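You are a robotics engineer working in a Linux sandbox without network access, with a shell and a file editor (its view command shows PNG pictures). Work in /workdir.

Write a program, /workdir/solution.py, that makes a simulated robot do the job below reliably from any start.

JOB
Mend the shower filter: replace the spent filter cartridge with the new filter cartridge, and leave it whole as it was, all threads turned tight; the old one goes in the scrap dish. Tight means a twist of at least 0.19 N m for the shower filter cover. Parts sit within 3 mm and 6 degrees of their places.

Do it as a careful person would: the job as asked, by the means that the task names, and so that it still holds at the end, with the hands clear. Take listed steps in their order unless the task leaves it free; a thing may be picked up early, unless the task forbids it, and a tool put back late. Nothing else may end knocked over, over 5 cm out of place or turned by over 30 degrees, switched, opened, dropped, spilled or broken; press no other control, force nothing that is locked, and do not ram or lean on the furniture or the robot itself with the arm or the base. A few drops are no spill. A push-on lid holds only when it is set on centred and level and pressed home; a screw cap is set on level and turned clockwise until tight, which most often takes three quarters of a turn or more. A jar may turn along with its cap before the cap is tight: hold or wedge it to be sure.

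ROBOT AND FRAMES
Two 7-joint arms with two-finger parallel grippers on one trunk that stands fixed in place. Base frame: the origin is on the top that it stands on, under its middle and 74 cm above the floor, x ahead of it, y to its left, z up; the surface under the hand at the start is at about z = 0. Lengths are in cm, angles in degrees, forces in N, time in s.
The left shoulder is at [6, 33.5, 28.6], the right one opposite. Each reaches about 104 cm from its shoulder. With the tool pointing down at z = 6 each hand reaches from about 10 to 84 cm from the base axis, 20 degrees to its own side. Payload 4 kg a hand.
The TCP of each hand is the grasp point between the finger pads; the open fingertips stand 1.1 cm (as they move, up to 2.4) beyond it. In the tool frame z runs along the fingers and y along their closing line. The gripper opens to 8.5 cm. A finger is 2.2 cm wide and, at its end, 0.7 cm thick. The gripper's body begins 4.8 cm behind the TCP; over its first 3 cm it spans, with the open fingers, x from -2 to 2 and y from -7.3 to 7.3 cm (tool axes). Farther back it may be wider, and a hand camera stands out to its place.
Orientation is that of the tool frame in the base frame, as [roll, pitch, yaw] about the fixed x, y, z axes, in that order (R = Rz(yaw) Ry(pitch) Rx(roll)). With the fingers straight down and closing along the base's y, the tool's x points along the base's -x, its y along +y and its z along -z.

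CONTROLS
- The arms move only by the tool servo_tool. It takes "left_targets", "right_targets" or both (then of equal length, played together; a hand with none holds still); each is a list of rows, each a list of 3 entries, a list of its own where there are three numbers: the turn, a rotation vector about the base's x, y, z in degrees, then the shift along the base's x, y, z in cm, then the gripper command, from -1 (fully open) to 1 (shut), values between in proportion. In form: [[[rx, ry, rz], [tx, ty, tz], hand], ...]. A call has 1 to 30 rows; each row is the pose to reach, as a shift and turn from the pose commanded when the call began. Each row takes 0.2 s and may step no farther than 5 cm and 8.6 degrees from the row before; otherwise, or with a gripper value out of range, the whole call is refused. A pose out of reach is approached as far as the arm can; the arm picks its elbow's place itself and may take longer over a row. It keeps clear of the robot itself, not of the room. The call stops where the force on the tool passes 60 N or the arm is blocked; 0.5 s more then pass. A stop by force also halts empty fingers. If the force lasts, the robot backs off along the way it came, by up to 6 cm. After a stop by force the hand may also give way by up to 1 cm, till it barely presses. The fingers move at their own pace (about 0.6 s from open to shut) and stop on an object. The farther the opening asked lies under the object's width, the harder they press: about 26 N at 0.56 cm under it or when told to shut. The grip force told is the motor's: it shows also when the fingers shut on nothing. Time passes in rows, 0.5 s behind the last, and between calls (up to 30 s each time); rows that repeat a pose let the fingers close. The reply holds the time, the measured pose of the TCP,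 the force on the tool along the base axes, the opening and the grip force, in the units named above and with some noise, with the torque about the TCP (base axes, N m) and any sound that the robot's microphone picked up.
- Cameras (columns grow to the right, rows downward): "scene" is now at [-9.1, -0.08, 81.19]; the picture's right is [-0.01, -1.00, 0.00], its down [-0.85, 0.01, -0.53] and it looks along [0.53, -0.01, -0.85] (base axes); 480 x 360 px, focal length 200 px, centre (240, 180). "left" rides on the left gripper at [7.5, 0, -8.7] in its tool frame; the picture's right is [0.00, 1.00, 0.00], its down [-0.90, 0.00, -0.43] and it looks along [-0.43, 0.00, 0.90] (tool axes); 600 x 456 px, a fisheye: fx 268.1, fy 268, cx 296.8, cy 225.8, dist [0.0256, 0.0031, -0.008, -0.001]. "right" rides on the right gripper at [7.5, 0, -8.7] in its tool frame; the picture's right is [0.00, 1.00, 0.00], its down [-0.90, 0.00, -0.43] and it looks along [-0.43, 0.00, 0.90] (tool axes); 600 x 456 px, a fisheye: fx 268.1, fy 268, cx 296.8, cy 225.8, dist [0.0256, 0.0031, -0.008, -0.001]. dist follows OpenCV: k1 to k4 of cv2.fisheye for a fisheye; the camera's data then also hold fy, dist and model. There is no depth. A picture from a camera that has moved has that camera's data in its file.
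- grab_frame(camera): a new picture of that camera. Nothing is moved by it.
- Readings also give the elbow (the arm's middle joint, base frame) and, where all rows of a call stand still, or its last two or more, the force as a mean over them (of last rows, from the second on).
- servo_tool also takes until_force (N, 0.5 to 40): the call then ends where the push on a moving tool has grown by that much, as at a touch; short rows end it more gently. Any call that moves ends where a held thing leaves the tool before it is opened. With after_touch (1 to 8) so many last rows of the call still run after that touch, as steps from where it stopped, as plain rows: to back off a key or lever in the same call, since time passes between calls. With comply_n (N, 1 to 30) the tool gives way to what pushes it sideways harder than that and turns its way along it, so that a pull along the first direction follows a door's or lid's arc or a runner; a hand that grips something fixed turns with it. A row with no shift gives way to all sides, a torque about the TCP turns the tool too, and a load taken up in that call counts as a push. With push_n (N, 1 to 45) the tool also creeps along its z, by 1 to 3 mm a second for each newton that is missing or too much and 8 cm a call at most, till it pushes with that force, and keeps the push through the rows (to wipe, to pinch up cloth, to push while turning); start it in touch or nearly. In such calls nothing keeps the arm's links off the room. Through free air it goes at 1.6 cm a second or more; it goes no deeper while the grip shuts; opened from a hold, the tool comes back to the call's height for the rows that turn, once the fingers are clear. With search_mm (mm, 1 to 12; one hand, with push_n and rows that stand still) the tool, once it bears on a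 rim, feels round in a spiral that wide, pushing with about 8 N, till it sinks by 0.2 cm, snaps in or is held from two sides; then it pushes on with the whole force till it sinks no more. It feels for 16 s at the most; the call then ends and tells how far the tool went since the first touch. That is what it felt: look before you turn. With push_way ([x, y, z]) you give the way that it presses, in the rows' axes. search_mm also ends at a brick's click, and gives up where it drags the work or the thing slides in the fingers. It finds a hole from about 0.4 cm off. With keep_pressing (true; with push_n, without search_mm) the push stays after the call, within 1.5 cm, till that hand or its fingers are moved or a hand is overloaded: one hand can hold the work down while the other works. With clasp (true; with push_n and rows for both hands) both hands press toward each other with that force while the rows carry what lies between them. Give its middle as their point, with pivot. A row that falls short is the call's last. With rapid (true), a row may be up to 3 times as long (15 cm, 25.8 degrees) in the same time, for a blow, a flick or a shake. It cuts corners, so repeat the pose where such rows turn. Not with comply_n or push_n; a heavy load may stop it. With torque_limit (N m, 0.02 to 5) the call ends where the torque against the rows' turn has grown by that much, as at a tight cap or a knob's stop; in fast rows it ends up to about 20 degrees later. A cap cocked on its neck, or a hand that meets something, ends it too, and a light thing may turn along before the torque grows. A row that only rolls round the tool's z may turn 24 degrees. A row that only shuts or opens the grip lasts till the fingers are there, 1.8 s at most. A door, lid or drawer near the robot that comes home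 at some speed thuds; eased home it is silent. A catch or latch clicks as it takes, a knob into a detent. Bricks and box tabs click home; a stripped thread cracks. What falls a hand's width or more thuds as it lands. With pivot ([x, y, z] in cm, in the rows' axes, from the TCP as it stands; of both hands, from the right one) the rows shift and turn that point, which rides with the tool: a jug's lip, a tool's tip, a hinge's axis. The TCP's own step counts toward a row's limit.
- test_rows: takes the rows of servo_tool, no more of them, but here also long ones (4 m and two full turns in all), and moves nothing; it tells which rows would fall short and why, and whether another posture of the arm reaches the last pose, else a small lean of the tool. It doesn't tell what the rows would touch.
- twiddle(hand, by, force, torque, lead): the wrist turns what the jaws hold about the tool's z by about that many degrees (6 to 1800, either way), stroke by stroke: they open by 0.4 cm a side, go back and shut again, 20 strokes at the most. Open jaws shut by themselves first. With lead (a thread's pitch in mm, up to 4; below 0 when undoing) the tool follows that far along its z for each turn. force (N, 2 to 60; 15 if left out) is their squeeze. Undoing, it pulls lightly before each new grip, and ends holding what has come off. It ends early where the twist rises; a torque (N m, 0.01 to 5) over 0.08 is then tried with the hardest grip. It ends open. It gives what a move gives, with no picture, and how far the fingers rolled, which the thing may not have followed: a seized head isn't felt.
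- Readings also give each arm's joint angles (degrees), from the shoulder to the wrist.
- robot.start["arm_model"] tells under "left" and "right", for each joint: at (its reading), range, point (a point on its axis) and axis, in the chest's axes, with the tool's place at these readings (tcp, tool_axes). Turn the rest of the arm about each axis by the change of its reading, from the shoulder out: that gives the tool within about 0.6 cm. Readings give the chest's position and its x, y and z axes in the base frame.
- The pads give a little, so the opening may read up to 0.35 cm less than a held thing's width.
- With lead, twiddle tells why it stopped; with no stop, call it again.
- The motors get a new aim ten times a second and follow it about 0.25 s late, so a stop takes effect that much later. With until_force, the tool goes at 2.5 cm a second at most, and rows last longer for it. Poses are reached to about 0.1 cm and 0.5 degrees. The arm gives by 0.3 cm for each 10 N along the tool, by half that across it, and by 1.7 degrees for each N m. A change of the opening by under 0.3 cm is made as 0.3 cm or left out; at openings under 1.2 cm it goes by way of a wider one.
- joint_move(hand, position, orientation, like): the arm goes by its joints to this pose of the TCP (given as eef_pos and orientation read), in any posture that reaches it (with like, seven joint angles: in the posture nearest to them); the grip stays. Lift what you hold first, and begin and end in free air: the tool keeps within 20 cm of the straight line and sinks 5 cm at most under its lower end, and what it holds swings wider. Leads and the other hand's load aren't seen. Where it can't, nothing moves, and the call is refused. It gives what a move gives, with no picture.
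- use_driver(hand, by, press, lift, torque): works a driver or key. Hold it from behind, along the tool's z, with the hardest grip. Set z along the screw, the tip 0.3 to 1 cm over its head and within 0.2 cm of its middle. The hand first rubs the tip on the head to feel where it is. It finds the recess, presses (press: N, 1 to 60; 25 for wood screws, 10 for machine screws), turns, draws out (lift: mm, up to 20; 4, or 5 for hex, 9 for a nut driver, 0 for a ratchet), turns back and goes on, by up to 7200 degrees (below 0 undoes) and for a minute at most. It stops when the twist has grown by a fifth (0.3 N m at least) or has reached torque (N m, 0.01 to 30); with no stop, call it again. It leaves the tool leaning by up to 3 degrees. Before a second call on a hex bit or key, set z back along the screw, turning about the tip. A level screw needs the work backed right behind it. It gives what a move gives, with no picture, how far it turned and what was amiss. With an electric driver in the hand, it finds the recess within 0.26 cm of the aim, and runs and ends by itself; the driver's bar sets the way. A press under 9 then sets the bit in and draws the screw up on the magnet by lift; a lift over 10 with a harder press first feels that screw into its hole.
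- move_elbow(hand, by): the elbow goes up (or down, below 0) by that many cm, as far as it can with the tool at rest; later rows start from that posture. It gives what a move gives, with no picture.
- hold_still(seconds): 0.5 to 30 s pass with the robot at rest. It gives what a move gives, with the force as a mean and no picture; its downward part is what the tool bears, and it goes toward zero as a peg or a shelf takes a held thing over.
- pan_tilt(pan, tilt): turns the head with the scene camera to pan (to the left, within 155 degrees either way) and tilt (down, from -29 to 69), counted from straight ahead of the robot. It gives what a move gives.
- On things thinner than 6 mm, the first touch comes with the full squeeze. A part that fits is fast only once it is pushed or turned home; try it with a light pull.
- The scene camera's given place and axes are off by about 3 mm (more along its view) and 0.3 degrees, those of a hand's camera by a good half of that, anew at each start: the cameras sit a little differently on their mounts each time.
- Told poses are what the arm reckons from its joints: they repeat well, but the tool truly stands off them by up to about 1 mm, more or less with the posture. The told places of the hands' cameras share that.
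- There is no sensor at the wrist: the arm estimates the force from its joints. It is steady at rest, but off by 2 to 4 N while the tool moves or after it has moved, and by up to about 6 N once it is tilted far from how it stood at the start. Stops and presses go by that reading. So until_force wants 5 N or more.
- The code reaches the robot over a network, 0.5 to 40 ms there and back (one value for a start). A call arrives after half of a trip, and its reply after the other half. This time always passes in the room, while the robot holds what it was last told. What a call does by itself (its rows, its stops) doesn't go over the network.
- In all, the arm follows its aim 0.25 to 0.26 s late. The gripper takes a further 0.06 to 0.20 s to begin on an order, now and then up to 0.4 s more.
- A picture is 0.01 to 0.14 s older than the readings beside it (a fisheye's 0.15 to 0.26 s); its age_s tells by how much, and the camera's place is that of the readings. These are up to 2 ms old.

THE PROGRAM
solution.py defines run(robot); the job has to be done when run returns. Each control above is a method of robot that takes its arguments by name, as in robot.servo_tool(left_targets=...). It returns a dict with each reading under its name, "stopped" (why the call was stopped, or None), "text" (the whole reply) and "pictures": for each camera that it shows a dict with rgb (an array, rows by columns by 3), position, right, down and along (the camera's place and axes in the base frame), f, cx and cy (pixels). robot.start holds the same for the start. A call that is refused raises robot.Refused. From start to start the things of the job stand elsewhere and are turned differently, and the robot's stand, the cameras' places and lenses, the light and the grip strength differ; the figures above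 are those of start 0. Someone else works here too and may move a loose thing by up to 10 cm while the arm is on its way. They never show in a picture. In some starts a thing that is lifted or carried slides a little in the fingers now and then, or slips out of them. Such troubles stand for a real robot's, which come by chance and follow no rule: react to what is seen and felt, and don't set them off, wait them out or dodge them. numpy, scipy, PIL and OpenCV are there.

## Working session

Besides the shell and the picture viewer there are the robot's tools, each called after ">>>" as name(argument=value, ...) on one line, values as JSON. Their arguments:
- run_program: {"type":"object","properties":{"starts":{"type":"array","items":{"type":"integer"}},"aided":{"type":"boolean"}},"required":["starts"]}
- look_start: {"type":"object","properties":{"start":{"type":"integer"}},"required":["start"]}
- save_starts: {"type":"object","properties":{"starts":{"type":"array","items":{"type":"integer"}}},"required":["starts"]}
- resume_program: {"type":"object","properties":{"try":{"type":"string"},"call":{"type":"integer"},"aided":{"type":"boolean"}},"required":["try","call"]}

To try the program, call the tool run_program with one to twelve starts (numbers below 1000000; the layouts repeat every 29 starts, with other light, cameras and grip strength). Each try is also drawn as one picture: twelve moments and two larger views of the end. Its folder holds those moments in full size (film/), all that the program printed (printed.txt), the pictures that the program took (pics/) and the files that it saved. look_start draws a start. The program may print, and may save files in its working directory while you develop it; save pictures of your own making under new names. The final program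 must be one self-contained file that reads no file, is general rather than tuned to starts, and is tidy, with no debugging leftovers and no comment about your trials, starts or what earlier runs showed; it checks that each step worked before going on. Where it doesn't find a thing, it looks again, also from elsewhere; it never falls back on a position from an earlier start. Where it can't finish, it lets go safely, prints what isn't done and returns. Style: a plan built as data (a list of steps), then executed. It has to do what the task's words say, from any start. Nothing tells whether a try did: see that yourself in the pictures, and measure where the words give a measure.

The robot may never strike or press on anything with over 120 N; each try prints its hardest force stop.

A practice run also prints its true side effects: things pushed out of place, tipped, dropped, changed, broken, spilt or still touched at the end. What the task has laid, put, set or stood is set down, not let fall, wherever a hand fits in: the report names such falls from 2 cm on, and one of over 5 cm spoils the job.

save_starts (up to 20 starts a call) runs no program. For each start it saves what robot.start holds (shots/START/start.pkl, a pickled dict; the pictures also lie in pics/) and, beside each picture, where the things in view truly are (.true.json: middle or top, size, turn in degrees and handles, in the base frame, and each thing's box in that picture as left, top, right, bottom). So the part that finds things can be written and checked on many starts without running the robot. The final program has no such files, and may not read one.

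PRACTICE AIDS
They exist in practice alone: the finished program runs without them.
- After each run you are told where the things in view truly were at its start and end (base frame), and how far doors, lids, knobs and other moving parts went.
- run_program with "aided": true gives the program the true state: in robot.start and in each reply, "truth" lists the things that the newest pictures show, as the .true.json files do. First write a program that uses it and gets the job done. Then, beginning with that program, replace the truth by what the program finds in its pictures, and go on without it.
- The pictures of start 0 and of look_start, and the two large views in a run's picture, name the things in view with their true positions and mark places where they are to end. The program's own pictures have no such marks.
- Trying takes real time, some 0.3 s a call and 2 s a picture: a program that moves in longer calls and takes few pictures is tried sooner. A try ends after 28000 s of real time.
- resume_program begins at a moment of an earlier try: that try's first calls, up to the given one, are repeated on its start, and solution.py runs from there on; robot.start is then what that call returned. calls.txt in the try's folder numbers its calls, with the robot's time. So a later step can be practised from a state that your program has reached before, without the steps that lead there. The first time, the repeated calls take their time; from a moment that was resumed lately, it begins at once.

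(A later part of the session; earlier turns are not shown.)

```bash
cd /workdir && ls && wc -l src/* solution.py && cat build.sh && cat src/d_room.py
```

```text
__pycache__
build.sh
dev
lay2.py
layouts.py
lg.py
mont.py
pics
runs
shots
solution.py
src
start0
v
   119 src/a_base.py
   221 src/b_hand.py
   395 src/c_vision.py
   100 src/d_room.py
   835 src/e_job.py
  1670 solution.py
  3340 total
#!/bin/bash
# final | spy | test FILE
cd /workdir
S="src/a_base.py src/b_hand.py src/c_vision.py src/d_room.py src/e_job.py"
if [ "$1" = final ]; then cat $S > solution.py; fi
if [ "$1" = spy ]; then cat $S dev/spy.py > solution.py; fi
if [ "$1" = test ]; then cat $S dev/spy.py $2 > solution.py; fi
python3 -m py_compile solution.py && wc -l solution.py


# ---------------------------------------------------------------- the bench

class Bench:
    """Where the things are, and how much room they leave for a hand."""

    def __init__(self, middle, direction, dish, shoulders):
        self.middle, self.direction, self.dish = middle, direction, dish
        self.mounts = [np.zeros(3), *shoulders]
        self.along, self.sideways = level(direction), level(direction + 90)
        self.post = self.place(*NEST_ON_BOARD)
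        self.easel = self.place(0.0, 10.0), direction, 16.0     # its lower edge, and by how much it may be off
        self.stack = [SPENT, SCREEN, SEAL, COVER]
        self.loose = {}

    @property
    def topmost(self):
        return self.stack[-1] if self.stack else None

    @property
    def clutter(self):
        """The height of the tallest thing that somebody may move."""
        return max([DISH_RIM] + [rim_points(part, pose)[:, 2].max() for part, pose in self.loose.items()])

    def place(self, along, sideways):
        return self.middle + along * self.along + sideways * self.sideways

    def on_board(self, points, margin=0.0):
        offset = points - self.middle
        return ((abs(offset @ self.along) < BOARD_LENGTH / 2 + margin)
                & (abs(offset @ self.sideways) < BOARD_WIDTH / 2 + margin))

    def in_dish(self, points):
        offset = points - self.dish
        return (abs(offset @ self.along) < 5.2) & (abs(offset @ self.sideways) < 4.2)

    def floor(self, points):
        """The height of what a part at these places stands on."""
        return np.where(self.in_dish(points), DISH_FLOOR, BOARD_TOP * self.on_board(points))

    def leaflet(self, points, reach=0.0):
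        """A height that the leaflet on its easel stays under within reach of these places."""
        foot, direction, doubt = self.easel
        along, behind = ((points - foot) @ level(direction + turn) for turn in (0, 90))
        height = np.clip(LEAFLET_SLOPE * (behind + reach + 1.5), 0, LEAFLET_TOP + 0.5)
        return height * (abs(along) < LEAFLET_WIDTH / 2 + doubt + reach) * (behind < LEAFLET_DEPTH + doubt + reach)

    def in_sight(self, points, eye):
        """Whether the leaflet leaves these places open to a camera."""
        rays = points + np.linspace(0.15, 0.9, 8)[:, None, None] * (eye - points)
        return (rays[..., 2] > self.leaflet(rays, -2.5)).all(0)

    def may_hold(self, points, part):
        """Whether the part could lie at these places, or they belong to something else."""
        free = self.on_board(points, 28.0) & (points[:, 0] > 4) & (self.leaflet(points, -2.5) == 0)
        free &= norm((points - self.post)[:, :2]) > 2.5
        for mount in self.mounts:
            free &= norm((points - mount)[:, :2]) > 7.5
        for other, pose in self.loose.items():
            if other is not part:
                free &= norm((points - pose.centre)[:, :2]) > other.radius
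        return free

    def obstacles(self, ignore):
        """Upright cylinders (middle, radius, top) round the things, but for the loose parts to ignore."""
        top = COVER.seat + COVER.height if COVER in self.stack else POST_TOP
        things = [(self.post, 5.2, NEST_TOP), (self.post, FLANGE_RADIUS, 3.5),
                  (self.post, max([0.6] + [part.radius for part in self.stack]), top)]
        things += [(self.dish + side * self.along, 5.2, DISH_RIM) for side in (-1.2, 1.2)]
        things += [(mount, 6.5, 28.0) for mount in self.mounts]
        for part, pose in self.loose.items():
            if part not in ignore:
                points = rim_points(part, pose)
                things.append((pose.centre, norm((points - pose.centre)[:, :2]).max(), points[:, 2].max()))
        return things

    def headroom(self, stances, balls, margin, ignore=(), lowest=0.0):
        """How far each stance could sink before one of the balls (tool frame),
        widened by the margin, meets something or reaches the lowest height."""
        points = stances[:, None, :3] + np.einsum("nij,kj->nki", turn_of(stances).as_matrix(), balls[:, :3])
        reach = balls[:, 3] + margin
        ground = np.maximum(self.leaflet(points, reach), BOARD_TOP * self.on_board(points, reach))
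        for middle, radius, top in self.obstacles(ignore):
            ground = np.maximum(ground, top * (norm((points - middle)[..., :2]) < radius + reach))
        return (points[..., 2] - balls[:, 3] - np.maximum(ground, lowest)).min(axis=1)

    def hindrance(self, shoulder, stances):
        """A cost that grows as the arm from a shoulder to these stances comes near the head's mast or the leaflet."""
        arm, share = wrist_of(stances) - shoulder, np.linspace(0.1, 1, 12)[:, None]
        points = shoulder + share[..., None] * arm
        bend = np.sqrt(np.maximum(0, SPAN[1] ** 2 - norm(arm) ** 2)) * np.minimum(share, 1 - share) / 2
        low = self.leaflet(points, 3.0) + 6 - points[..., 2] - bend
        return np.maximum(0, low.max(0)) + np.maximum(0, 13.5 - norm(points[..., :2]).min(0))

    def crowding(self, stances, gap, ignore=(), balls=slice(None)):
        """A cost that grows as the hand comes near things."""
        outline = hand_outline(gap)[balls]
        return sum(weight * (self.headroom(stances, outline, margin, ignore) < 0)
                   for margin, weight in ((0.0, 8), (0.6, 4), (1.3, 2), (2.0, 1), (3.0, 0.4)))
```

```bash
cd /workdir && cat dev/scene_eval.py && cat src/a_base.py
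```

```text
exec(open('/workdir/dev/vw.py').read())
import os,re
from multiprocessing import Pool
def pic(f):
    P=json.load(open(f[:-3]+'json')); P['rgb']=cv2.imread(f)[...,::-1].copy(); P['position']=np.array(P['position']); return P
def truth(s):
    T={}
    for f in glob.glob(f'shots/{s%29}/pics/*.true.json'):
        d=json.load(open(f)); d=d if isinstance(d,list) else next(v for v in d.values() if isinstance(v,list))
        T.update({t['name']:t for t in d})
    return T
cases={}
for d in sorted(glob.glob('runs/0[3-9]*')):
    fs=[f for f in sorted(glob.glob(d+'/pics/*_scene.png')) if 0<int(os.path.basename(f)[:3])<12]
    if fs: cases['r'+d.split('start')[1]]=fs[0]
for d in glob.glob('shots/*'): cases['s'+os.path.basename(d)]=glob.glob(d+'/pics/*scene.png')[0]
def one(k):
    T=truth(int(k[1:])); v=View(pic(cases[k]),np.zeros(6)); E=Eyes(None); r=E.find_board(v)
    if not r: return k,None
    B=Bench(*r,[]); t=T['shower filter work board']; a=level(t['yaw'])
    e=B.post-T['shower filter cover']['centre']; de=B.dish-T['scrap dish']['centre']
    foot,d,sc=E.find_leaflet(v,B); l=T['shower filter leaflet']
    return k,(e@a,e@level(t['yaw']+90),wrap(B.direction-t['yaw']),de@a,de@level(t['yaw']+90),sc,(foot-l['centre'])@level(l['yaw']),(foot-l['centre'])@level(l['yaw']+90),wrap(d-l['yaw']))
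if __name__=='__main__':
    cv2.setNumThreads(1)
    R=Pool().map(one,sorted(cases))
    print(len(R),'cases; none:',[k for k,r in R if r is None])
    A=np.array([r for k,r in R if r]); print('median',np.median(A,0)); print('p95',np.percentile(abs(A-np.median(A,0)),95,0))
    for k,r in R:
        if r and (np.hypot(r[0],r[1])>2.5 or np.hypot(r[3],r[4])>2.5 or (r[5]>0.5 and (abs(r[6])>3 or abs(r[7]-np.median(A[:,7]))>3))): print(k,np.round(r,1))
    print('leaflet unsure',[(k,round(float(r[5]),2)) for k,r in R if r and r[5]<=0.5])
"""Replace the cartridge of the shower filter.

One hand, the worker, moves the parts. The other, the holder, keeps the loose
base down while a part is pulled off its post. Lengths are in cm, angles in
degrees and forces in N, in the robot's base frame unless said otherwise.
"""
from contextlib import suppress
from dataclasses import dataclass

import cv2
import numpy as np
from scipy.optimize import least_squares
from scipy.spatial.transform import Rotation

UP = np.array([0.0, 0.0, 1.0])

BOARD_LENGTH, BOARD_WIDTH, BOARD_TOP = 84.0, 14.0, 0.9
NEST_ON_BOARD = (-18.0, -2.4)
NEST_TOP, FLANGE_RADIUS, POST_TOP = 1.8, 2.9, 8.7
DISH_FLOOR, DISH_RIM = 1.3, 3.4
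LEAFLET_WIDTH, LEAFLET_DEPTH, LEAFLET_TOP, LEAFLET_SLOPE = 42.0, 19.3, 26.5, 1.73
THREAD_ANGLE, THREAD_RISE = 1080.0, 0.6


@dataclass(frozen=True)
class Part:
    """A round part: seat is the height of its foot in the filter, bite that of
    the fingertips above its foot when it is gripped, and squeeze the opening
    asked for then (a soft part has to stay round). A snug one has to be pushed
    down the post."""
    name: str
    radius: float
    height: float
    seat: float
    bite: float
    snug: bool = False
    squeeze: float = 0.0


COVER = Part("cover", 2.9, 8.2, 2.7, 2.7)
SEAL = Part("seal", 1.5, 0.9, 7.6, 0.15, True, 2.4)
SCREEN = Part("sediment screen", 1.9, 0.9, 6.7, 0.15)
SPENT = Part("spent cartridge", 2.1, 4.0, 2.7, 1.3, True)
NEW = Part("new cartridge", 2.1, 4.0, 2.7, 1.3, True)


@dataclass
class Pose:
    """The middle of a part and the direction from its foot to its top."""
    centre: np.ndarray
    axis: np.ndarray

    @property
    def tilt(self):
        return np.degrees(np.arccos(np.clip(self.axis[2], -1, 1)))


class Trouble(Exception):
    """A step did not work."""


def wrap(angle):
    return (angle + 180.0) % 360.0 - 180.0


def norm(vector):
    return np.linalg.norm(vector, axis=-1)


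def unit(vector):
    return vector / np.maximum(norm(vector), 1e-9)[..., None]


def level(angle):
    """The horizontal unit vector at this bearing."""
    angle = np.radians(angle)
    return np.stack([np.cos(angle), np.sin(angle), 0 * angle], -1)


def bearing(vector):
    return np.degrees(np.arctan2(vector[..., 1], vector[..., 0]))


def at_height(point, z):
    return np.array([point[0], point[1], z], float)


def upright(part, point, foot):
    return Pose(at_height(point, foot + part.height / 2), UP)


def rests(part):
    """The tilts at which a part can rest, and the heights of its middle at these.
    The cover also rests on its nipple and its shoulder, with its mouth up."""
    return np.transpose([(0, part.height / 2), (90, part.radius)] + [(137, 3.7)] * (part is COVER))


def tipped(direction, tilt):
    """The unit vector that leans from the vertical toward a bearing."""
    tilt = np.radians(tilt)[..., None]
    return np.sin(tilt) * level(direction) + np.cos(tilt) * UP


def pitch_of(pose):
    """How far a held part's top is tipped toward the camera; the pose is in the tool's axes."""
    return np.degrees(np.arctan2(pose.axis[0], -pose.axis[2]))


def across(axis):
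    """Two unit vectors at right angles to the axis and to each other."""
    first = unit(np.cross(axis, [0.6, 0.7, 0.39]))
    return first, np.cross(axis, first)


def rim_points(part, pose):
    """Points round both ends of a part."""
    first, second = across(pose.axis)
    circle = level(np.arange(0, 360, 30.0))[:, :2] @ np.array([first, second]) * part.radius
    return np.vstack([pose.centre + circle + end * part.height / 2 * pose.axis for end in (-1, 1)])
```

```bash
cd /workdir && cat src/c_vision.py
```

```text
# ---------------------------------------------------------------- the eyes

# Middle and spread of log(red / green), log(blue / green) and log(brightness).
COLOURS = {
    "yellow": ((0.21, -0.72, 5.0), (0.10, 0.22, 0.9)),
    "orange": ((0.55, -0.64, 5.4), (0.14, 0.20, 0.6)),
    "brown": ((0.39, -0.44, 4.6), (0.10, 0.14, 0.4)),
    "wood": ((0.21, -0.32, 5.3), (0.06, 0.09, 0.45)),
    "blue": ((-0.42, 0.48, 5.2), (0.20, 0.20, 0.9)),
    "slate": ((-0.07, 0.07, 4.8), (0.07, 0.07, 0.5)),
    "green": ((-0.065, -0.06, 4.9), (0.045, 0.05, 0.5)),
    "white": ((0.02, -0.04, 5.4), (0.08, 0.09, 0.5)),
    "steel": ((0.03, -0.02, 5.0), (0.05, 0.07, 0.7)),
    "dark": ((0.01, -0.01, 4.4), (0.08, 0.10, 0.5)),
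}


def cartridge_outline(cap, pleats):
    return [(0.67, 1.93, cap), (2.08, 1.87, None), (2.08, 1.6, pleats),
            (2.08, -1.6, None), (2.08, -1.87, cap), (0.67, -1.93, None)]


def ring_outline(radius, hole, face, side):
    return [(hole, 0.45, face), (radius, 0.38, side), (radius, -0.35, face), (hole, -0.45, None)]


# The corners of each turned shape from top to foot: radius, height over its
# middle, and the colour of the face that follows (None if it tells nothing).
OUTLINES = {
    COVER: [(0.0, 4.1, "dark"), (0.68, 4.1, "yellow"), (1.02, 4.05, "yellow"), (1.05, 2.95, "steel"),
            (2.42, 2.85, None), (2.9, 2.22, None), (2.9, 1.55, "dark"), (2.9, -1.2, None),
            (2.9, -4.05, "steel"), (2.5, -4.05, "dark"), (0.0, -4.05, None)],
    SEAL: ring_outline(1.5, 0.65, "orange", "orange"),
    SCREEN: ring_outline(1.9, 0.74, "steel", None),
    SPENT: cartridge_outline("slate", "brown"),
    NEW: cartridge_outline("blue", "white"),
}
# A loose part counts as seen from this match on, or DOUBT less where it is expected.
CERTAINTY = {COVER: 0.48, SEAL: 0.5, SCREEN: 0.58, SPENT: 0.56, NEW: 0.58}
DOUBT = 0.12
POST_TIP = [(0.0, POST_TOP, "white"), (0.6, POST_TOP - 0.1, None)]
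COLLAR = [(2.18, 3.5, "white"), (2.5, 3.5, None)]


def resemblance(hue, name):
    middle, spread = np.array(COLOURS[name], np.float32)
    return np.exp(-0.5 * (((hue - middle) / spread) ** 2).sum(-1))


def colour_cast(hue):
    """The tint that best explains a picture of mostly table, board and white things."""
    casts = grid(*[np.arange(-0.12, 0.121, 0.02)] * 2, [0]).astype(np.float32)
    pixels = hue[60:-60:8, 90:-90:8].reshape(-1, 3) - casts[:, None]
    fit = np.log(0.2 + sum(resemblance(pixels, name) for name in ("wood", "green", "white"))).mean(1)
    return casts[np.argmax(fit - norm(casts) ** 2)]


class View:
    """A picture and its camera. The mount (a shift and a turn in the camera's
    own axes) corrects where the camera is said to be."""

    def __init__(self, picture, mount):
        self.picture = picture
        self.remount(mount)
        rgb = cv2.GaussianBlur(picture["rgb"].astype(np.float32), (0, 0), 0.8)
        dx, dy = (cv2.Sobel(np.sqrt(rgb), -1, *order) / 8 for order in ((1, 0), (0, 1)))
        xx, yy, xy = (dx * dx).sum(2), (dy * dy).sum(2), (dx * dy).sum(2)
        self.edges = np.dstack([xx - yy, 2 * xy]) / (np.sqrt(xx + yy + 1e-6) * np.sqrt(xx + yy + 0.25))[..., None]
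        self.broad_edges = 1.5 * cv2.GaussianBlur(self.edges, (0, 0), 2.0)
        red, green, blue = cv2.split(np.log(rgb + 8))
        hue = np.dstack([red - green, blue - green, np.maximum(np.maximum(red, green), blue)])
        hue -= colour_cast(hue) * np.clip((252 - rgb.min(2, keepdims=True)) / 25, 0, 1)     # glare has no tint
        self.colours = {name: resemblance(hue, name) for name in COLOURS}

    def remount(self, mount):
        axes = np.array([self.picture[name] for name in ("right", "down", "along")], float)
        self.position = self.picture["position"] + mount[:3] @ axes
        self.axes = Rotation.from_rotvec(mount[3:], degrees=True).as_matrix() @ axes

    def pixels(self, x, y, z):
        """Of points given in the camera's axes."""
        picture = self.picture
        if picture.get("model") == "fisheye":
            off_axis = np.hypot(x, y) + 1e-6
            angle = np.arctan2(off_axis, z)
            square, (k1, k2, k3, k4) = np.minimum(angle * angle, 2.0), picture["dist"]
            scale = angle * (1 + square * (k1 + square * (k2 + square * (k3 + square * k4)))) / off_axis
        else:
            scale = 1 / np.maximum(z, 1e-3)
        return np.stack([picture["cx"] + picture["f"] * scale * x,
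                         picture["cy"] + picture.get("fy", picture["f"]) * scale * y], -1).astype(np.float32)

    def project(self, points):
        return self.pixels(*np.moveaxis((points - self.position) @ self.axes.T, -1, 0))

    def shows(self, points):
        """Whether a hand's camera has the points in its picture, clear of the fingers."""
        column, row = self.project(points).T
        return (abs(column - 300) < 260) & (abs(row - 140) < 130)

    @staticmethod
    def sample(image, pixels):
        values = cv2.remap(image, pixels.reshape(len(pixels), -1, 2), None, cv2.INTER_LINEAR)
        return values.reshape(pixels.shape[:-1] + image.shape[2:])

    def edge_along(self, pixels, tangents, broad):
        """From 1 where the picture has an edge along the tangent to -1 where it has one across."""
        edges = self.sample(self.broad_edges if broad else self.edges, pixels)
        x, y = tangents[..., 0], tangents[..., 1]
        return -(edges[..., 0] * (x * x - y * y) + edges[..., 1] * 2 * x * y) / (x * x + y * y + 1e-6)

    def likeness(self, outline, centres, axes, broad, gripped):
        """How well the picture shows the edges and the colours of a turned shape,
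        for each pose. The sides of a gripped one are left out."""
        radius, height = np.array([corner[:2] for corner in outline], np.float32).T
        centres, axes = (centres - self.position) @ self.axes.T, axes @ self.axes.T
        rise = -(centres * axes).sum(-1)
        toward = -centres - rise[:, None] * axes
        frames = np.stack([unit(toward), np.cross(axes, unit(toward)), axes, centres]).astype(np.float32)
        away, rise = norm(toward)[:, None, None], rise[:, None, None]
        circle = level(np.linspace(0, 360, 12 if broad else 32, endpoint=False)).astype(np.float32)

        def place(x, y, z):
            return self.pixels(*(x * a + y * b + z * c + d for a, b, c, d in frames.transpose(2, 0, 1)[..., None, None]))

        def rings(radii, heights):
            return place(radii[:, None] * circle[:, 0], radii[:, None] * circle[:, 1], heights[:, None])

        mid_radius, mid_height = (radius[1:] + radius[:-1]) / 2, (height[1:] + height[:-1]) / 2
        normals = unit(np.c_[-np.diff(height), np.diff(radius)])
        facing = (normals[:, :1] * (away * circle[:, 0] - mid_radius[:, None])
                  + normals[:, 1:] * (rise - mid_height[:, None])) / np.hypot(away, rise)
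        shown = np.clip(5 * facing, 0, 1)

        corners = rings(radius, height)
        weight = np.maximum(shown[:, np.r_[0, :len(normals)]], shown[:, np.r_[:len(normals), -1]]) * np.sqrt(radius)[:, None]
        weight *= 1 - gripped * circle[:, 1] ** 2
        edges = self.edge_along(corners, np.roll(corners, 1, 2) - np.roll(corners, -1, 2), broad)
        total, count = (weight * edges).sum((1, 2)), weight.sum((1, 2))

        widest = height[radius == radius.max()]
        cosine = np.minimum(radius.max() / away, 1)
        flanks = place(radius.max() * cosine, radius.max() * np.sqrt(1 - cosine ** 2) * [[1], [-1]],
                       np.linspace(widest.min(), widest.max(), 8))
        weight = len(circle) / 12 * np.ptp(widest) * (1 - cosine[:, 0, 0] ** 2) * (away / np.hypot(away, rise))[:, 0, 0]
        total += 2 * weight * self.edge_along(flanks, np.gradient(flanks, axis=2), broad).mean((1, 2))
        doubt = 0.15 * len(circle) * np.sqrt(radius).sum() * (1 - gripped / 2)
        edge = 1.25 * total / (count + 2 * weight + doubt)

        faces = rings(mid_radius, mid_height)
        area = np.maximum(facing, 0) * np.sqrt(mid_radius * np.hypot(np.diff(radius), np.diff(height)))[:, None]
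        known = [index for index, corner in enumerate(outline) if corner[2]]
        colour = sum((area[:, index] * self.sample(self.colours[outline[index][2]], faces[:, index])).sum(1)
                     for index in known) / (area[:, known].sum((1, 2)) + 0.2)
        return edge, colour


def climb(score, starts, spread, rounds=9):
    """The best parameters that a narrowing random search finds near the starts, and their score."""
    random = np.random.default_rng(0)
    best = np.array(starts, float)
    for width in np.geomspace(1, 0.06, rounds):
        trials = best[:, None] + width * np.asarray(spread) * random.normal(size=(len(best), 40 * len(spread), len(spread)))
        trials[:, 0] = best
        scores = score(trials.reshape(-1, len(spread))).reshape(len(best), -1)
        best = trials[np.arange(len(best)), scores.argmax(1)]
        order = np.argsort(-scores.max(1))[:max(1, 2 * len(best) // 3)]
        best = best[order]
    return best[0], scores.max()


def grid(*ranges):
    return np.stack(np.meshgrid(*ranges, indexing="ij"), -1).reshape(-1, len(ranges))


def peaks(score, candidates, count, apart):
    """The best candidates, no two of them nearer each other than apart."""
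    scores = np.concatenate([score(part) for part in np.array_split(candidates, 1 + len(candidates) // 4000)])
    chosen = []
    while len(chosen) < count and scores.max() > -np.inf:
        chosen.append(candidates[scores.argmax()])
        scores[norm(candidates - chosen[-1]) < apart] = -np.inf
    return chosen


class Eyes:
    """Finds things by fitting their known shapes to pictures."""

    def __init__(self, robot):
        self.robot = robot
        self.mount = np.zeros(6)

    def look(self, camera):
        picture = self.robot.grab_frame(camera=camera)["pictures"][camera]
        return View(picture, np.zeros(6) if camera == "scene" else self.mount)

    @staticmethod
    def match(views, outline, centres, axes=UP, broad=False, gripped=False):
        """Near 0 for a pose that the views don't show, 0.5 to 1 for one that they do."""
        axes = unit(np.broadcast_to(axes, centres.shape))
        edge, colour = np.mean([view.likeness(outline, centres, axes, broad, gripped) for view in views], 0)
        return 0.65 * edge + 0.35 * colour - 1.5 * np.maximum(0, 0.2 - colour)

    @staticmethod
    def rectangle(view, image, size, z, places):
        """How much more of the image lies in a level rectangle than round it, for each (x, y, turn)."""
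        inside = grid(*[np.linspace(-side / 2 + 0.5, side / 2 - 0.5, int(side ** 0.5) + 3) for side in size])
        border = inside[(abs(inside) == abs(inside).max(0)).any(1)]
        outside = border + 1.5 * np.sign(border) * (abs(border) == abs(border).max(0))
        offsets = np.vstack([inside, border, outside])
        points = (np.c_[places[:, :2], np.full(len(places), z)][:, None]
                  + offsets[:, :1] * level(places[:, 2:]) + offsets[:, 1:] * level(places[:, 2:] + 90))
        values = view.sample(image, view.project(points))
        return (values[:, :-len(outside)].mean(1) - values[:, -len(outside):].mean(1)) / 2

    def find_board(self, view):
        """The board's middle and its direction from the filter to the dish."""
        image = view.colours["green"] + view.colours["yellow"] - view.colours["wood"]

        def score(places):
            return self.rectangle(view, image, (BOARD_LENGTH, BOARD_WIDTH), BOARD_TOP, places)

        places = grid(np.arange(5, 75, 3.0), np.arange(-45, 46, 3.0), np.arange(0, 180, 5.0))
        (x, y, direction), best = climb(score, peaks(score, places, 4, 8), (2, 2, 2))
        middle = np.array([x, y, 0])
        dish, clearness = self.find_dish(view, middle, 40.0)
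        if min(best, clearness) < 0.15:
            return None
        return middle, direction + 180 * ((dish - middle) @ level(direction) < 0), dish

    def find_dish(self, view, near, reach):
        """The dish's middle, and how clearly it shows."""
        image = 1.5 * view.colours["yellow"] - view.colours["green"] - view.colours["wood"]

        def score(places):
            return self.rectangle(view, image, (11.0, 9.0), DISH_RIM, places)

        steps = np.arange(-reach, reach + 0.1, 1.5)
        places = grid(near[0] + steps, near[1] + steps, np.arange(0, 180, 30.0))
        place, best = climb(score, peaks(score, places, 3, 3), (1, 1, 10))
        return at_height(place, 0), best

    @staticmethod
    def find_leaflet(view, bench):
        """The middle of the leaflet's lower edge, its direction, and how well its white sheet matches."""
        sheet = grid(np.linspace(-0.5, 0.5, 15), np.linspace(0, 1, 11)).reshape(15, 11, 2) * [LEAFLET_WIDTH, LEAFLET_TOP]

        def score(places, broad=False):
            x, y, direction = places.T[:, :, None, None]
            pixels = view.project(np.stack([x, y, 0 * x], -1) + sheet[..., :1] * level(direction)
                                  + sheet[..., 1:] * (UP + level(direction + 90) / LEAFLET_SLOPE))
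            sides = pixels[:, :, 0], pixels[:, :, -1], pixels[:, 0], pixels[:, -1]
            edges = np.mean([view.edge_along(side, np.gradient(side, axis=1), broad).mean(1) for side in sides], 0)
            return 0.7 * edges + 0.3 * view.sample(view.colours["white"], pixels[:, 1:-1, 1:-1]).mean((1, 2))

        along, sideways, turn = grid(np.arange(-21, 21.1, 1.5), np.arange(8, 22.0), np.arange(-21, 22, 3.0)).T
        places = np.c_[bench.place(along[:, None], sideways[:, None])[:, :2], bench.direction + turn]
        place, best = climb(score, peaks(lambda places: score(places, True), places, 4, 4), (0.8, 0.8, 1.5))
        return at_height(place, 0), place[2], best

    def find_post(self, views, part, near, reach, rise=0.0):
        """Where the post is with this part (or none) topmost, at most rise over
        its seat, and how well that matches."""
        def score(places, broad=False):
            foot = places * [1, 1, 0]
            if part is None:
                top = self.match(views, COLLAR, foot, UP, broad)
            else:
                z = part.seat + part.height / 2 + np.clip(places[:, 2:], 0, rise)
                top = self.match(views, OUTLINES[part], foot + z * UP, UP, broad)
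            if part is COVER or rise > 1:
                return top
            return 0.7 * top + 0.3 * self.match(views, POST_TIP, foot, UP, broad)

        steps = np.arange(-reach, reach + 0.01, 0.1 + reach / 40)
        places = grid(near[0] + steps, near[1] + steps, np.arange(0, rise + 0.01, 0.3))
        place, best = climb(score, peaks(lambda places: score(places, True), places, 4, 0.4), (0.15, 0.15, 0.2))
        return at_height(place, 0), best

    def find_tip(self, view, near):
        """Where the tip of the post is, even of a leaning one, and how well that matches."""
        def score(places):
            return self.match([view], POST_TIP, np.c_[places, np.zeros(len(places))])

        steps = np.arange(-1.3, 1.31, 0.1)
        place, best = climb(score, peaks(score, grid(near[0] + steps, near[1] + steps), 3, 0.4), (0.1, 0.1))
        return at_height(place, 0), best

    def base_shows(self, view, post, cartridge):
        """Whether the base and its cartridge stand in the nest, under a lifted cover."""
        return (self.match([view], COLLAR, post[None])
                + self.match([view], OUTLINES[cartridge], upright(cartridge, post, cartridge.seat).centre[None]))[0] > 0.15

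    def calibrate(self, views, post):
        """Fit the camera's mount and the post's place to views of the cover from several sides."""
        top = (COVER.seat + COVER.height) * UP
        for _ in range(2):
            pixels = [view.project(self.find_post([view], COVER, post, 0.8)[0] + top) for view in views]

            def misfit(guess):
                for view in views:
                    view.remount(guess[:6])
                seen = [view.project(at_height(guess[6:], 0) + top) for view in views]
                return np.r_[guess[:6] / 0.17, np.ravel(np.subtract(seen, pixels)) / 0.7]

            def slopes(guess):
                return np.stack([(misfit(guess + step) - misfit(guess - step)) / 0.02 for step in 0.01 * np.eye(8)], 1)

            guess = least_squares(misfit, np.r_[self.mount, post[:2]], slopes, loss="soft_l1", f_scale=2).x
            self.mount, post = guess[:6], at_height(guess[6:], 0)
            misfit(guess)
        return post

    def find_loose(self, views, part, bench, near, reach, wrong=()):
        """The pose of a loose part within reach of a place (and away from the
        wrong places), and how well it matches."""
        found = [self.find_resting(views, part, bench, near, reach, wrong)]
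        if part is COVER and norm((near - bench.post)[:2]) < reach + 4 and views[0].shows(bench.post + 6 * UP):
            found.append(self.find_hanging(views, part, bench.post))
        return max(found, key=lambda pose_and_score: pose_and_score[1])

    def find_hanging(self, views, part, post):
        """Of a part that hangs askew with its mouth over the post."""
        def placed(poses):
            axes = unit(np.c_[poses[:, 3:], np.full(len(poses), 4.0)])
            return poses[:, :3] + part.height / 2 * axes, axes

        def score(poses, broad=False):
            straight, off = np.maximum(0, 1.3 - norm(poses[:, 3:])), np.maximum(0, norm(poses[:, :2] - post[:2]) - 0.8)
            return self.match(views, OUTLINES[part], *placed(poses), broad) - 0.3 * (straight + off)

        poses = grid(post[:1], post[1:2], np.arange(4, 9.1), *[np.arange(-5, 5.1)] * 2)
        pose, best = climb(score, peaks(lambda poses: score(poses, True), poses, 4, 2), [0.4] * 5, 12)
        (centre,), (axis,) = placed(pose[None])
        return Pose(centre, axis), best

    def find_resting(self, views, part, bench, near, reach, wrong):
        """Of a part that stands, lies or leans on the bench."""
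        def score(centres, axes, broad=False):
            on_edge = (part.height < part.radius) * (1 - abs(unit(axes)[:, 2]))
            return self.match(views, OUTLINES[part], centres, axes, broad) - 0.25 * on_edge

        def resting(poses):
            x, y, turn, tilt = (poses * [1, 1, 20, 20]).T
            spots = np.c_[x, y, 0 * x]
            spots[:, 2] = bench.floor(spots) + np.interp(tilt, *rests(part))
            return spots, tipped(turn, tilt)

        def free_score(poses):
            centres, axes = poses[:, :3], unit(poses[:, 3:])
            lowest = centres[:, 2] + np.min([height * axes[:, 2] - radius * norm(axes[:, :2])
                                             for radius, height, _ in OUTLINES[part]], 0)
            floor = BOARD_TOP * bench.on_board(centres, -part.radius)
            return score(centres, axes) - np.maximum(0, floor - 0.25 - lowest)

        spacing = views[0].position[2] / 50
        spots = at_height(near, 2.0) + grid(*[np.arange(-reach, reach, spacing)] * 2, [0])
        usable = views[0].shows(spots) & bench.in_sight(spots, views[0].position) & bench.may_hold(spots, part)
        for place in wrong:
            usable &= norm((spots - place)[:, :2]) > 3
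        if not usable.any():
            return None, 0.0
        turns = np.vstack([(0, 0), grid(range(0, 360 if part is COVER else 180, 15), rests(part)[0, 1:])]) / 20
        poses = np.c_[np.repeat(spots[usable, :2], len(turns), 0), np.tile(turns, (usable.sum(), 1))]
        starts = peaks(lambda poses: score(*resting(poses), True), poses, 10, 1.5)
        pose, best = climb(lambda poses: score(*resting(poses)), starts, (spacing / 2, spacing / 2, 0.4, 0))
        centres, axes = resting(np.array([pose] * 3 + starts[:3]))
        pose, free = climb(free_score, np.c_[centres, 2 * axes], [0.4] * 6, 12)
        if free < best + 0.06 or not bench.may_hold(pose[None, :3], part)[0]:
            return Pose(centres[0], axes[0]), best
        return Pose(pose[:3], unit(pose[3:]) * (-1 if part is not COVER and pose[5] < 0 else 1)), free

    def find_held(self, view, hand, part, before, slid):
        """A held part's pose in the tool's axes, and how well it matches. Unless
        it has slid, it sits as deep and as straight as before."""
        def in_tool(poses):
            x, z, pitch = poses.T
            return np.c_[x, 0 * x, z], np.c_[np.sin(np.radians(pitch)), 0 * x, -np.cos(np.radians(pitch))]

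        def score(poses, broad=False):
            centres, axes = in_tool(poses)
            seen = self.match([view], OUTLINES[part], hand.position + hand.turn.apply(centres),
                              hand.turn.apply(axes), broad, gripped=True)
            return seen - slid * abs(poses - known) @ [0.08, 0.03, 0.003]

        known = np.array([before.centre[0], before.centre[2], pitch_of(before)])
        deepest = tip_reach(hand.gap) + part.height / 2 - before.centre[2]
        changes = (grid(np.arange(-1.2, 1.3, 0.2), np.arange(-0.4, deepest, 0.2), np.arange(-32, 33, 8.0)) if slid
                   else grid(np.arange(-0.6, 0.61, 0.05), [0], [0]))
        starts = peaks(lambda poses: score(poses, slid), known + changes, 3, 0.3)
        pose, best = climb(score, starts, (0.15, 0.15 * slid, 4 * slid))
        (centre,), (axis,) = in_tool(pose[None])
        return Pose(centre, axis), best
```

```bash
cd /workdir && sed -n 1,330p src/e_job.py
```

```text
# ---------------------------------------------------------------- the job

class Job:
    """The actions of the plan. Each one returns at once if its work is done,
    so that a step can be begun again after any trouble."""
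    HIGH = 36.0
    HOLD_LEAN = 65.0
    PICK_LEANS = (30.0, 15.0, 0.0, -20.0)
    ABOVE_HOLDER = 7.6
    STROKE = 285.0
    TWIST = 0.4     # N m; twice what counts as tight

    def __init__(self, robot):
        self.robot = robot
        readings = dict(robot.start)
        self.hands = [Hand(robot, side, readings) for side in ("left", "right")]
        self.worker, self.holder = self.hands
        self.eyes = Eyes(robot)
        self.bench = None
        self.held = None        # the part in the worker's fingers
        self.in_hand = None     # its pose in the tool's axes
        self.mark = None        # where the camera saw it in a good grip; None in a poor one
        self.threaded = THREAD_ANGLE    # how far the cover is turned in
        self.missing = None     # a part that has to be found again
        self.askew = False      # whether the base seems to have been knocked out of its seat
        self.blocked = False    # whether the worker has met something that was not expected there
        self.wrong = []         # places where something else looked like the part sought

    # ---- moving about

    def outline(self):
        """Balls round the worker and what it holds."""
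        if not self.held:
            return hand_outline(max(self.worker.gap, self.worker.opening))
        points = rim_points(self.held, self.in_hand)
        return np.vstack([hand_outline(self.worker.gap), np.c_[points, np.full(len(points), 0.5)]])

    def move(self, corners, **options):
        """Move the worker, minding what it holds; False if it fell short."""
        arrived = self.worker.go(corners, **options)
        self.check_grip()
        return arrived

    def carry(self, corners, **options):
        if not self.move(corners, **options):
            raise Trouble("the working hand did not get where it was sent")

    def route(self, target):
        """The worker's way to a stance, or to above it. The empty hand clears the loose
        things wherever they may be by now. A held part stays low, in case it slips, but
        gets room over the post to slide in the fingers."""
        hand, bench = self.worker, self.bench
        path = np.vstack([hand.aim, hand.line(target, 1.5, 10.0)])
        needed = path[:, 2] + 1.8 - bench.headroom(path, self.outline(), 2.0, lowest=0.0 if self.held else bench.clutter)
        if self.held:
            needed += 0.2 * self.held.height * (norm(path[:, :2] - bench.post[:2]) < 4.6)
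        needed = np.maximum(needed, min(hand.aim[2], target[2]) if self.held else path[:, 2])
        path[:, 2] = np.minimum(np.maximum.accumulate(needed), np.maximum.accumulate(needed[::-1])[::-1])
        return hand.within_reach(path)

    def rise(self, z):
        self.move(self.worker.within_reach(self.worker.at(max(self.worker.aim[2], z))))

    def approach(self, target, rest=2):
        """Take the worker over a stance and ease it down into it; False if it fell short."""
        return (self.move(self.route(target), step=2.5 if self.held else 4.0, rest=0)
                and self.move(target, step=1.0, rest=rest, until_force=15))

    def travel(self, target, rest=2):
        if not self.approach(target, rest):
            self.blocked = True
            raise Trouble("the working hand was held up on its way")

    def cost(self, stances, gap, ignore=()):
        """For each stance, how crowded and strained the worker would be in it and while backing out of it."""
        crowding = np.max([self.bench.crowding(backed(stances, far), gap, ignore) for far in (0, 3, 6)], 0)
        return crowding + self.effort(stances) + abs(stances[:, 3] - self.worker.aim[3]) / 400

    def effort(self, stances):
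        return 3 * (self.worker.strain(stances) + self.bench.hindrance(self.worker.shoulder, stances))

    def best(self, stances, gap):
        return stances[np.argmin(self.cost(stances, gap))]

    def headings(self, point):
        return self.worker.unwound(self.bench.direction + np.arange(0, 360, 15.0), point)

    def above(self, point, z, heading=None):
        hand, position = self.worker, at_height(point, z)
        if heading is None:
            heading = hand.aim[3] + hand.radial(position) - hand.radial(hand.aim[:3])
            heading = np.clip(heading, hand.radial(position) - 135, hand.radial(position) + 135)
        return stance(position, heading, hand.lean_for(position))

    def stand_by(self, hand):
        """Lift a hand and move it out to its own side."""
        place = np.array([30.0, np.sign(hand.shoulder[1]) * 58.0, self.HIGH + 2])
        wound = np.clip(hand.wound, -135, 135)
        hand.reach([hand.at(max(hand.aim[2], self.HIGH)), stance(place, hand.radial(place) + wound)], rest=0)
        if hand.twisted:
            hand.straighten()

    def raise_elbow(self, hand):
        hand.readings.update(self.robot.move_elbow(hand=hand.side, by=20))

    def withdraw(self, _):
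        """Leave whatever is still held on the bench, and lift the hand."""
        with suppress(Trouble):
            if self.held:
                self.set_down(*self.free_spot())
        if self.held:
            self.worker.feel_down(2.0, 2.0)
            self.let_go()
        if self.bench:
            self.rise(26.0)

    # ---- finding things

    def look(self):
        return self.eyes.look(self.worker.side)

    def views(self, first=None):
        """A view from where the worker is and, as long as more are asked for, others from beside it."""
        yield first or self.look()
        start = self.worker.aim
        for side in (90, -90):
            self.travel(backed(start, 4.0) + stance(5.0 * level(start[3] + side), 0))
            view = self.look()
            self.travel(start, rest=0)
            yield view

    def look_at(self, point, z, sideways=None):
        """A view of a place from above; if a bearing is given, the picture's long side lies along it."""
        hand = self.worker
        outward = (point - hand.shoulder) * [1, 1, 0]
        point = point - outward + level(np.clip(bearing(outward), -72, 72)) * np.clip(norm(outward), 26, 78)
        headings = self.headings(point) if sideways is None else hand.unwound(sideways + np.array([-90, 90]), point)
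        stances = np.array([self.above(point - 6 * level(heading), z, heading) for heading in headings])
        lift = np.maximum(0, 1.8 - self.bench.headroom(stances, self.outline(), 2.0))
        stances[:, 2] += lift
        cost = lift + self.effort(stances) + norm(stances[:, 4:]) / 5 + abs(headings - hand.aim[3]) / 60
        self.approach(stances[np.argmin(cost)])
        return self.look()

    def find_bench(self, _):
        """Find the board and the dish from the head, and choose the hand that works."""
        for hand in self.hands:
            self.stand_by(hand)
        for pan in (0, 20, -20):
            self.robot.pan_tilt(pan=pan, tilt=58)
            view = self.eyes.look("scene")
            found = self.eyes.find_board(view)
            if found:
                break
        else:
            raise Trouble("the work board was not found")
        bench = self.bench = Bench(*found, [hand.shoulder for hand in self.hands])
        foot, direction, score = self.eyes.find_leaflet(view, bench)
        if score > 0.5:
            bench.easel = foot, direction, 3.5

        def awkwardness(roles):
            worker, holder = roles
            post, dish = (norm((point - worker.shoulder)[:2]) for point in (bench.post, bench.dish))
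            return (3 * max(0, 33 - post) + 3 * max(0, post - 62) + max(0, 26 - dish) + max(0, dish - 66)
                    + post / 50 + self.hold_stance(holder)[1])

        self.worker, self.holder = min(self.hands, self.hands[::-1], key=awkwardness)

    def find_filter(self, part):
        """Look at the cover from several sides, to learn where it is and how the camera sits."""
        hand, bench = self.worker, self.bench
        hand.opening = 8.5
        hand.reach(stance(hand.aim[:3], hand.radial(hand.aim[:3])), spin=23, rest=0)
        hand.straighten()
        hand.reach(self.above(bench.post, self.HIGH), rest=0)
        radial, views = hand.radial(bench.post), []
        for z, roll, back in ((24, 0, 3), (15, 0, 7), (14.5, 0, 0), (14.5, 120, 0), (14.5, -120, 0)):
            hand.reach(self.above(bench.post - back * level(radial), z, radial + roll), spin=23 if roll else 8, rest=2)
            view = self.look()
            post, score = self.eyes.find_post([view], part, bench.post, 1.0 if views else 6.0)
            if score > 0.38:
                views.append(view)
                bench.post = post
        if len(views) < 3:
            raise Trouble("the filter was not found")
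        bench.post = self.eyes.calibrate(views, bench.post)
        bench.middle = bench.middle + bench.post - bench.place(*NEST_ON_BOARD)

    def sight(self, part, views, reach):
        """Update a loose part's pose from the views; False if the first doesn't show it near where it was."""
        pose, _ = self.eyes.find_loose(views, part, self.bench, self.bench.loose[part].centre, reach)
        seen = pose and self.eyes.match(views[:1], OUTLINES[part], pose.centre[None], pose.axis)[0] > CERTAINTY[part] - DOUBT
        if seen:
            self.bench.loose[part] = pose
        return seen

    def refresh(self, view):
        """Follow the things in view that somebody has moved."""
        bench = self.bench
        self.see_dish(view, bench.dish, 3.5)
        for part, known in bench.loose.items():
            if view.shows(known.centre):
                pose, score = self.eyes.find_loose([view], part, bench, known.centre, 11.5, self.wrong)
                if score > CERTAINTY[part] + 0.03 and norm(pose.centre - known.centre) > 1.5:
                    bench.loose[part] = pose

    def search(self, part):
        """Look for a loose part all over the bench, checking each likely place from nearer by."""
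        bench = self.bench
        last = bench.loose[part].centre if part in bench.loose else (bench.post + bench.dish) / 2
        places = [bench.place(u, v) for u in (-32, 0, 32) for v in (0, -20, 20)]
        places = sorted((place for place in places if place[0] > 10 and not bench.leaflet(place, -5.0)),
                        key=lambda place: norm(place - last))
        best, best_pose = CERTAINTY[part] - DOUBT, None
        for place, turn in [(last, 0), (last, 90)] + [(place, 0) for place in places]:
            far = self.look_at(place, 26.0, bench.direction + turn)
            self.see_dish(far, bench.dish, 3.5)
            for _ in range(2):
                pose, score = self.eyes.find_loose([far], part, bench, place, 45.0, self.wrong)
                if score < CERTAINTY[part] - DOUBT:
                    break
                seen, score = self.eyes.find_loose([self.look_at(pose.centre, 15.0), far], part, bench, pose.centre, 3.0)
                if score > CERTAINTY[part]:
                    bench.loose[part] = seen
                    return
                if score > best:
                    best, best_pose = score, seen
                self.wrong.append(pose.centre)
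        self.wrong = []
        if best_pose is None:
            raise Trouble(f"the {part.name} was not found")
        bench.loose[part] = best_pose

    def find(self, part):
        """A view from above that shows a loose part, where it was or elsewhere."""
        for _ in range(3):
            view = self.look_at(self.bench.loose[part].centre, 15.0)
            self.refresh(view)
            if self.sight(part, [view], 2.0):
                return view
            self.search(part)
        raise Trouble(f"the {part.name} could not be found for sure")

    def look_round(self, part):
        """Before a part is carried, see where the tall ones stand that might be in its way."""
        for other in (NEW, COVER):
            if other is not part and other in self.bench.loose and not self.held:
                self.find(other)

    def see_dish(self, view, near, slack=0.0):
        """Whether the view shows the dish; its place is updated if it differs by more than the slack."""
        dish, clearness = self.eyes.find_dish(view, near, 12.0)
        if clearness > 0.55 and norm(dish - self.bench.dish) > slack:
            self.bench.dish = dish
        return clearness > 0.55

    def see_post(self, first=None):
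        """Update the post's place from whatever is topmost on it."""
        bench = self.bench
        for view in self.views(first):
            post, score = self.eyes.find_post([view], bench.topmost, bench.post, 1.0)
            if score > 0.42 and (self.askew or norm(post - bench.post) < 0.55):
                bench.post = post
                return
        self.askew = True
        raise Trouble("the filter does not look as it should")

    def reseat_base(self):
        """Pinch the post upright if it leans: a base that hangs on the rim of its nest then drops back in."""
        hand, bench = self.worker, self.bench
        if self.held:
            self.set_down(*self.free_spot())
        hand.opening = 7.0
        for _ in range(6):
            tip, score = self.eyes.find_tip(self.look_at(bench.post, 13.5), bench.post)
            lean = tip - bench.post
            if score < 0.55 or norm(lean) < 0.3:
                break
            place = bench.post + 0.7 * lean
            headings = hand.unwound(bearing(lean) + np.array([-90, 90]), place)
            self.travel(self.best(np.array([self.above(place, 13.5, heading) for heading in headings]), 7.0), rest=0)
            hand.settle(hand.at(6.8), step=1.5, until_force=15)
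            hand.grip(0.0)
            hand.grip(7.0)
            hand.reach(hand.at(13.5), rest=2)
        self.see_post()
        self.askew = False

    def recover(self):
        """Put right what a trouble has left: a twisted arm, parts gone astray, a base knocked askew."""
        if self.bench and (self.worker.twisted or self.blocked):
            self.rise(self.HIGH + 6)
            self.worker.straighten()
        if self.missing:
            self.find_missing(self.missing)
        if self.blocked:
            self.blocked = False
            for part in list(self.bench.loose):
                self.find(part)
        if self.askew:
            self.reseat_base()

    def find_missing(self, part):
        """Look for a part that went astray: it may have fallen onto the post."""
        bench = self.bench
        self.rise(17.0)
        if norm((bench.loose[part].centre - bench.post)[:2]) < 8:
            self.travel(self.above(bench.post, 17.0))
            views = [self.look()]
            with_it = self.eyes.find_post(views, part, bench.post, 0.3, POST_TOP - part.seat)[1]
            if with_it > max(0.3, self.eyes.find_post(views, bench.topmost, bench.post, 0.3)[1] - 0.1):
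                del bench.loose[part]
                bench.stack.append(part)
                self.missing = None
                if part is not COVER:
                    self.press_home(part)
                return
        self.search(part)
        self.missing = None

    # ---- what the worker holds

    def lose(self, part, near, message):
        """Note that a part has to be looked for, and give the attempt up."""
        if part in self.bench.stack:
            self.bench.stack.remove(part)
        self.bench.loose[part] = upright(part, near, self.bench.floor(near))
```

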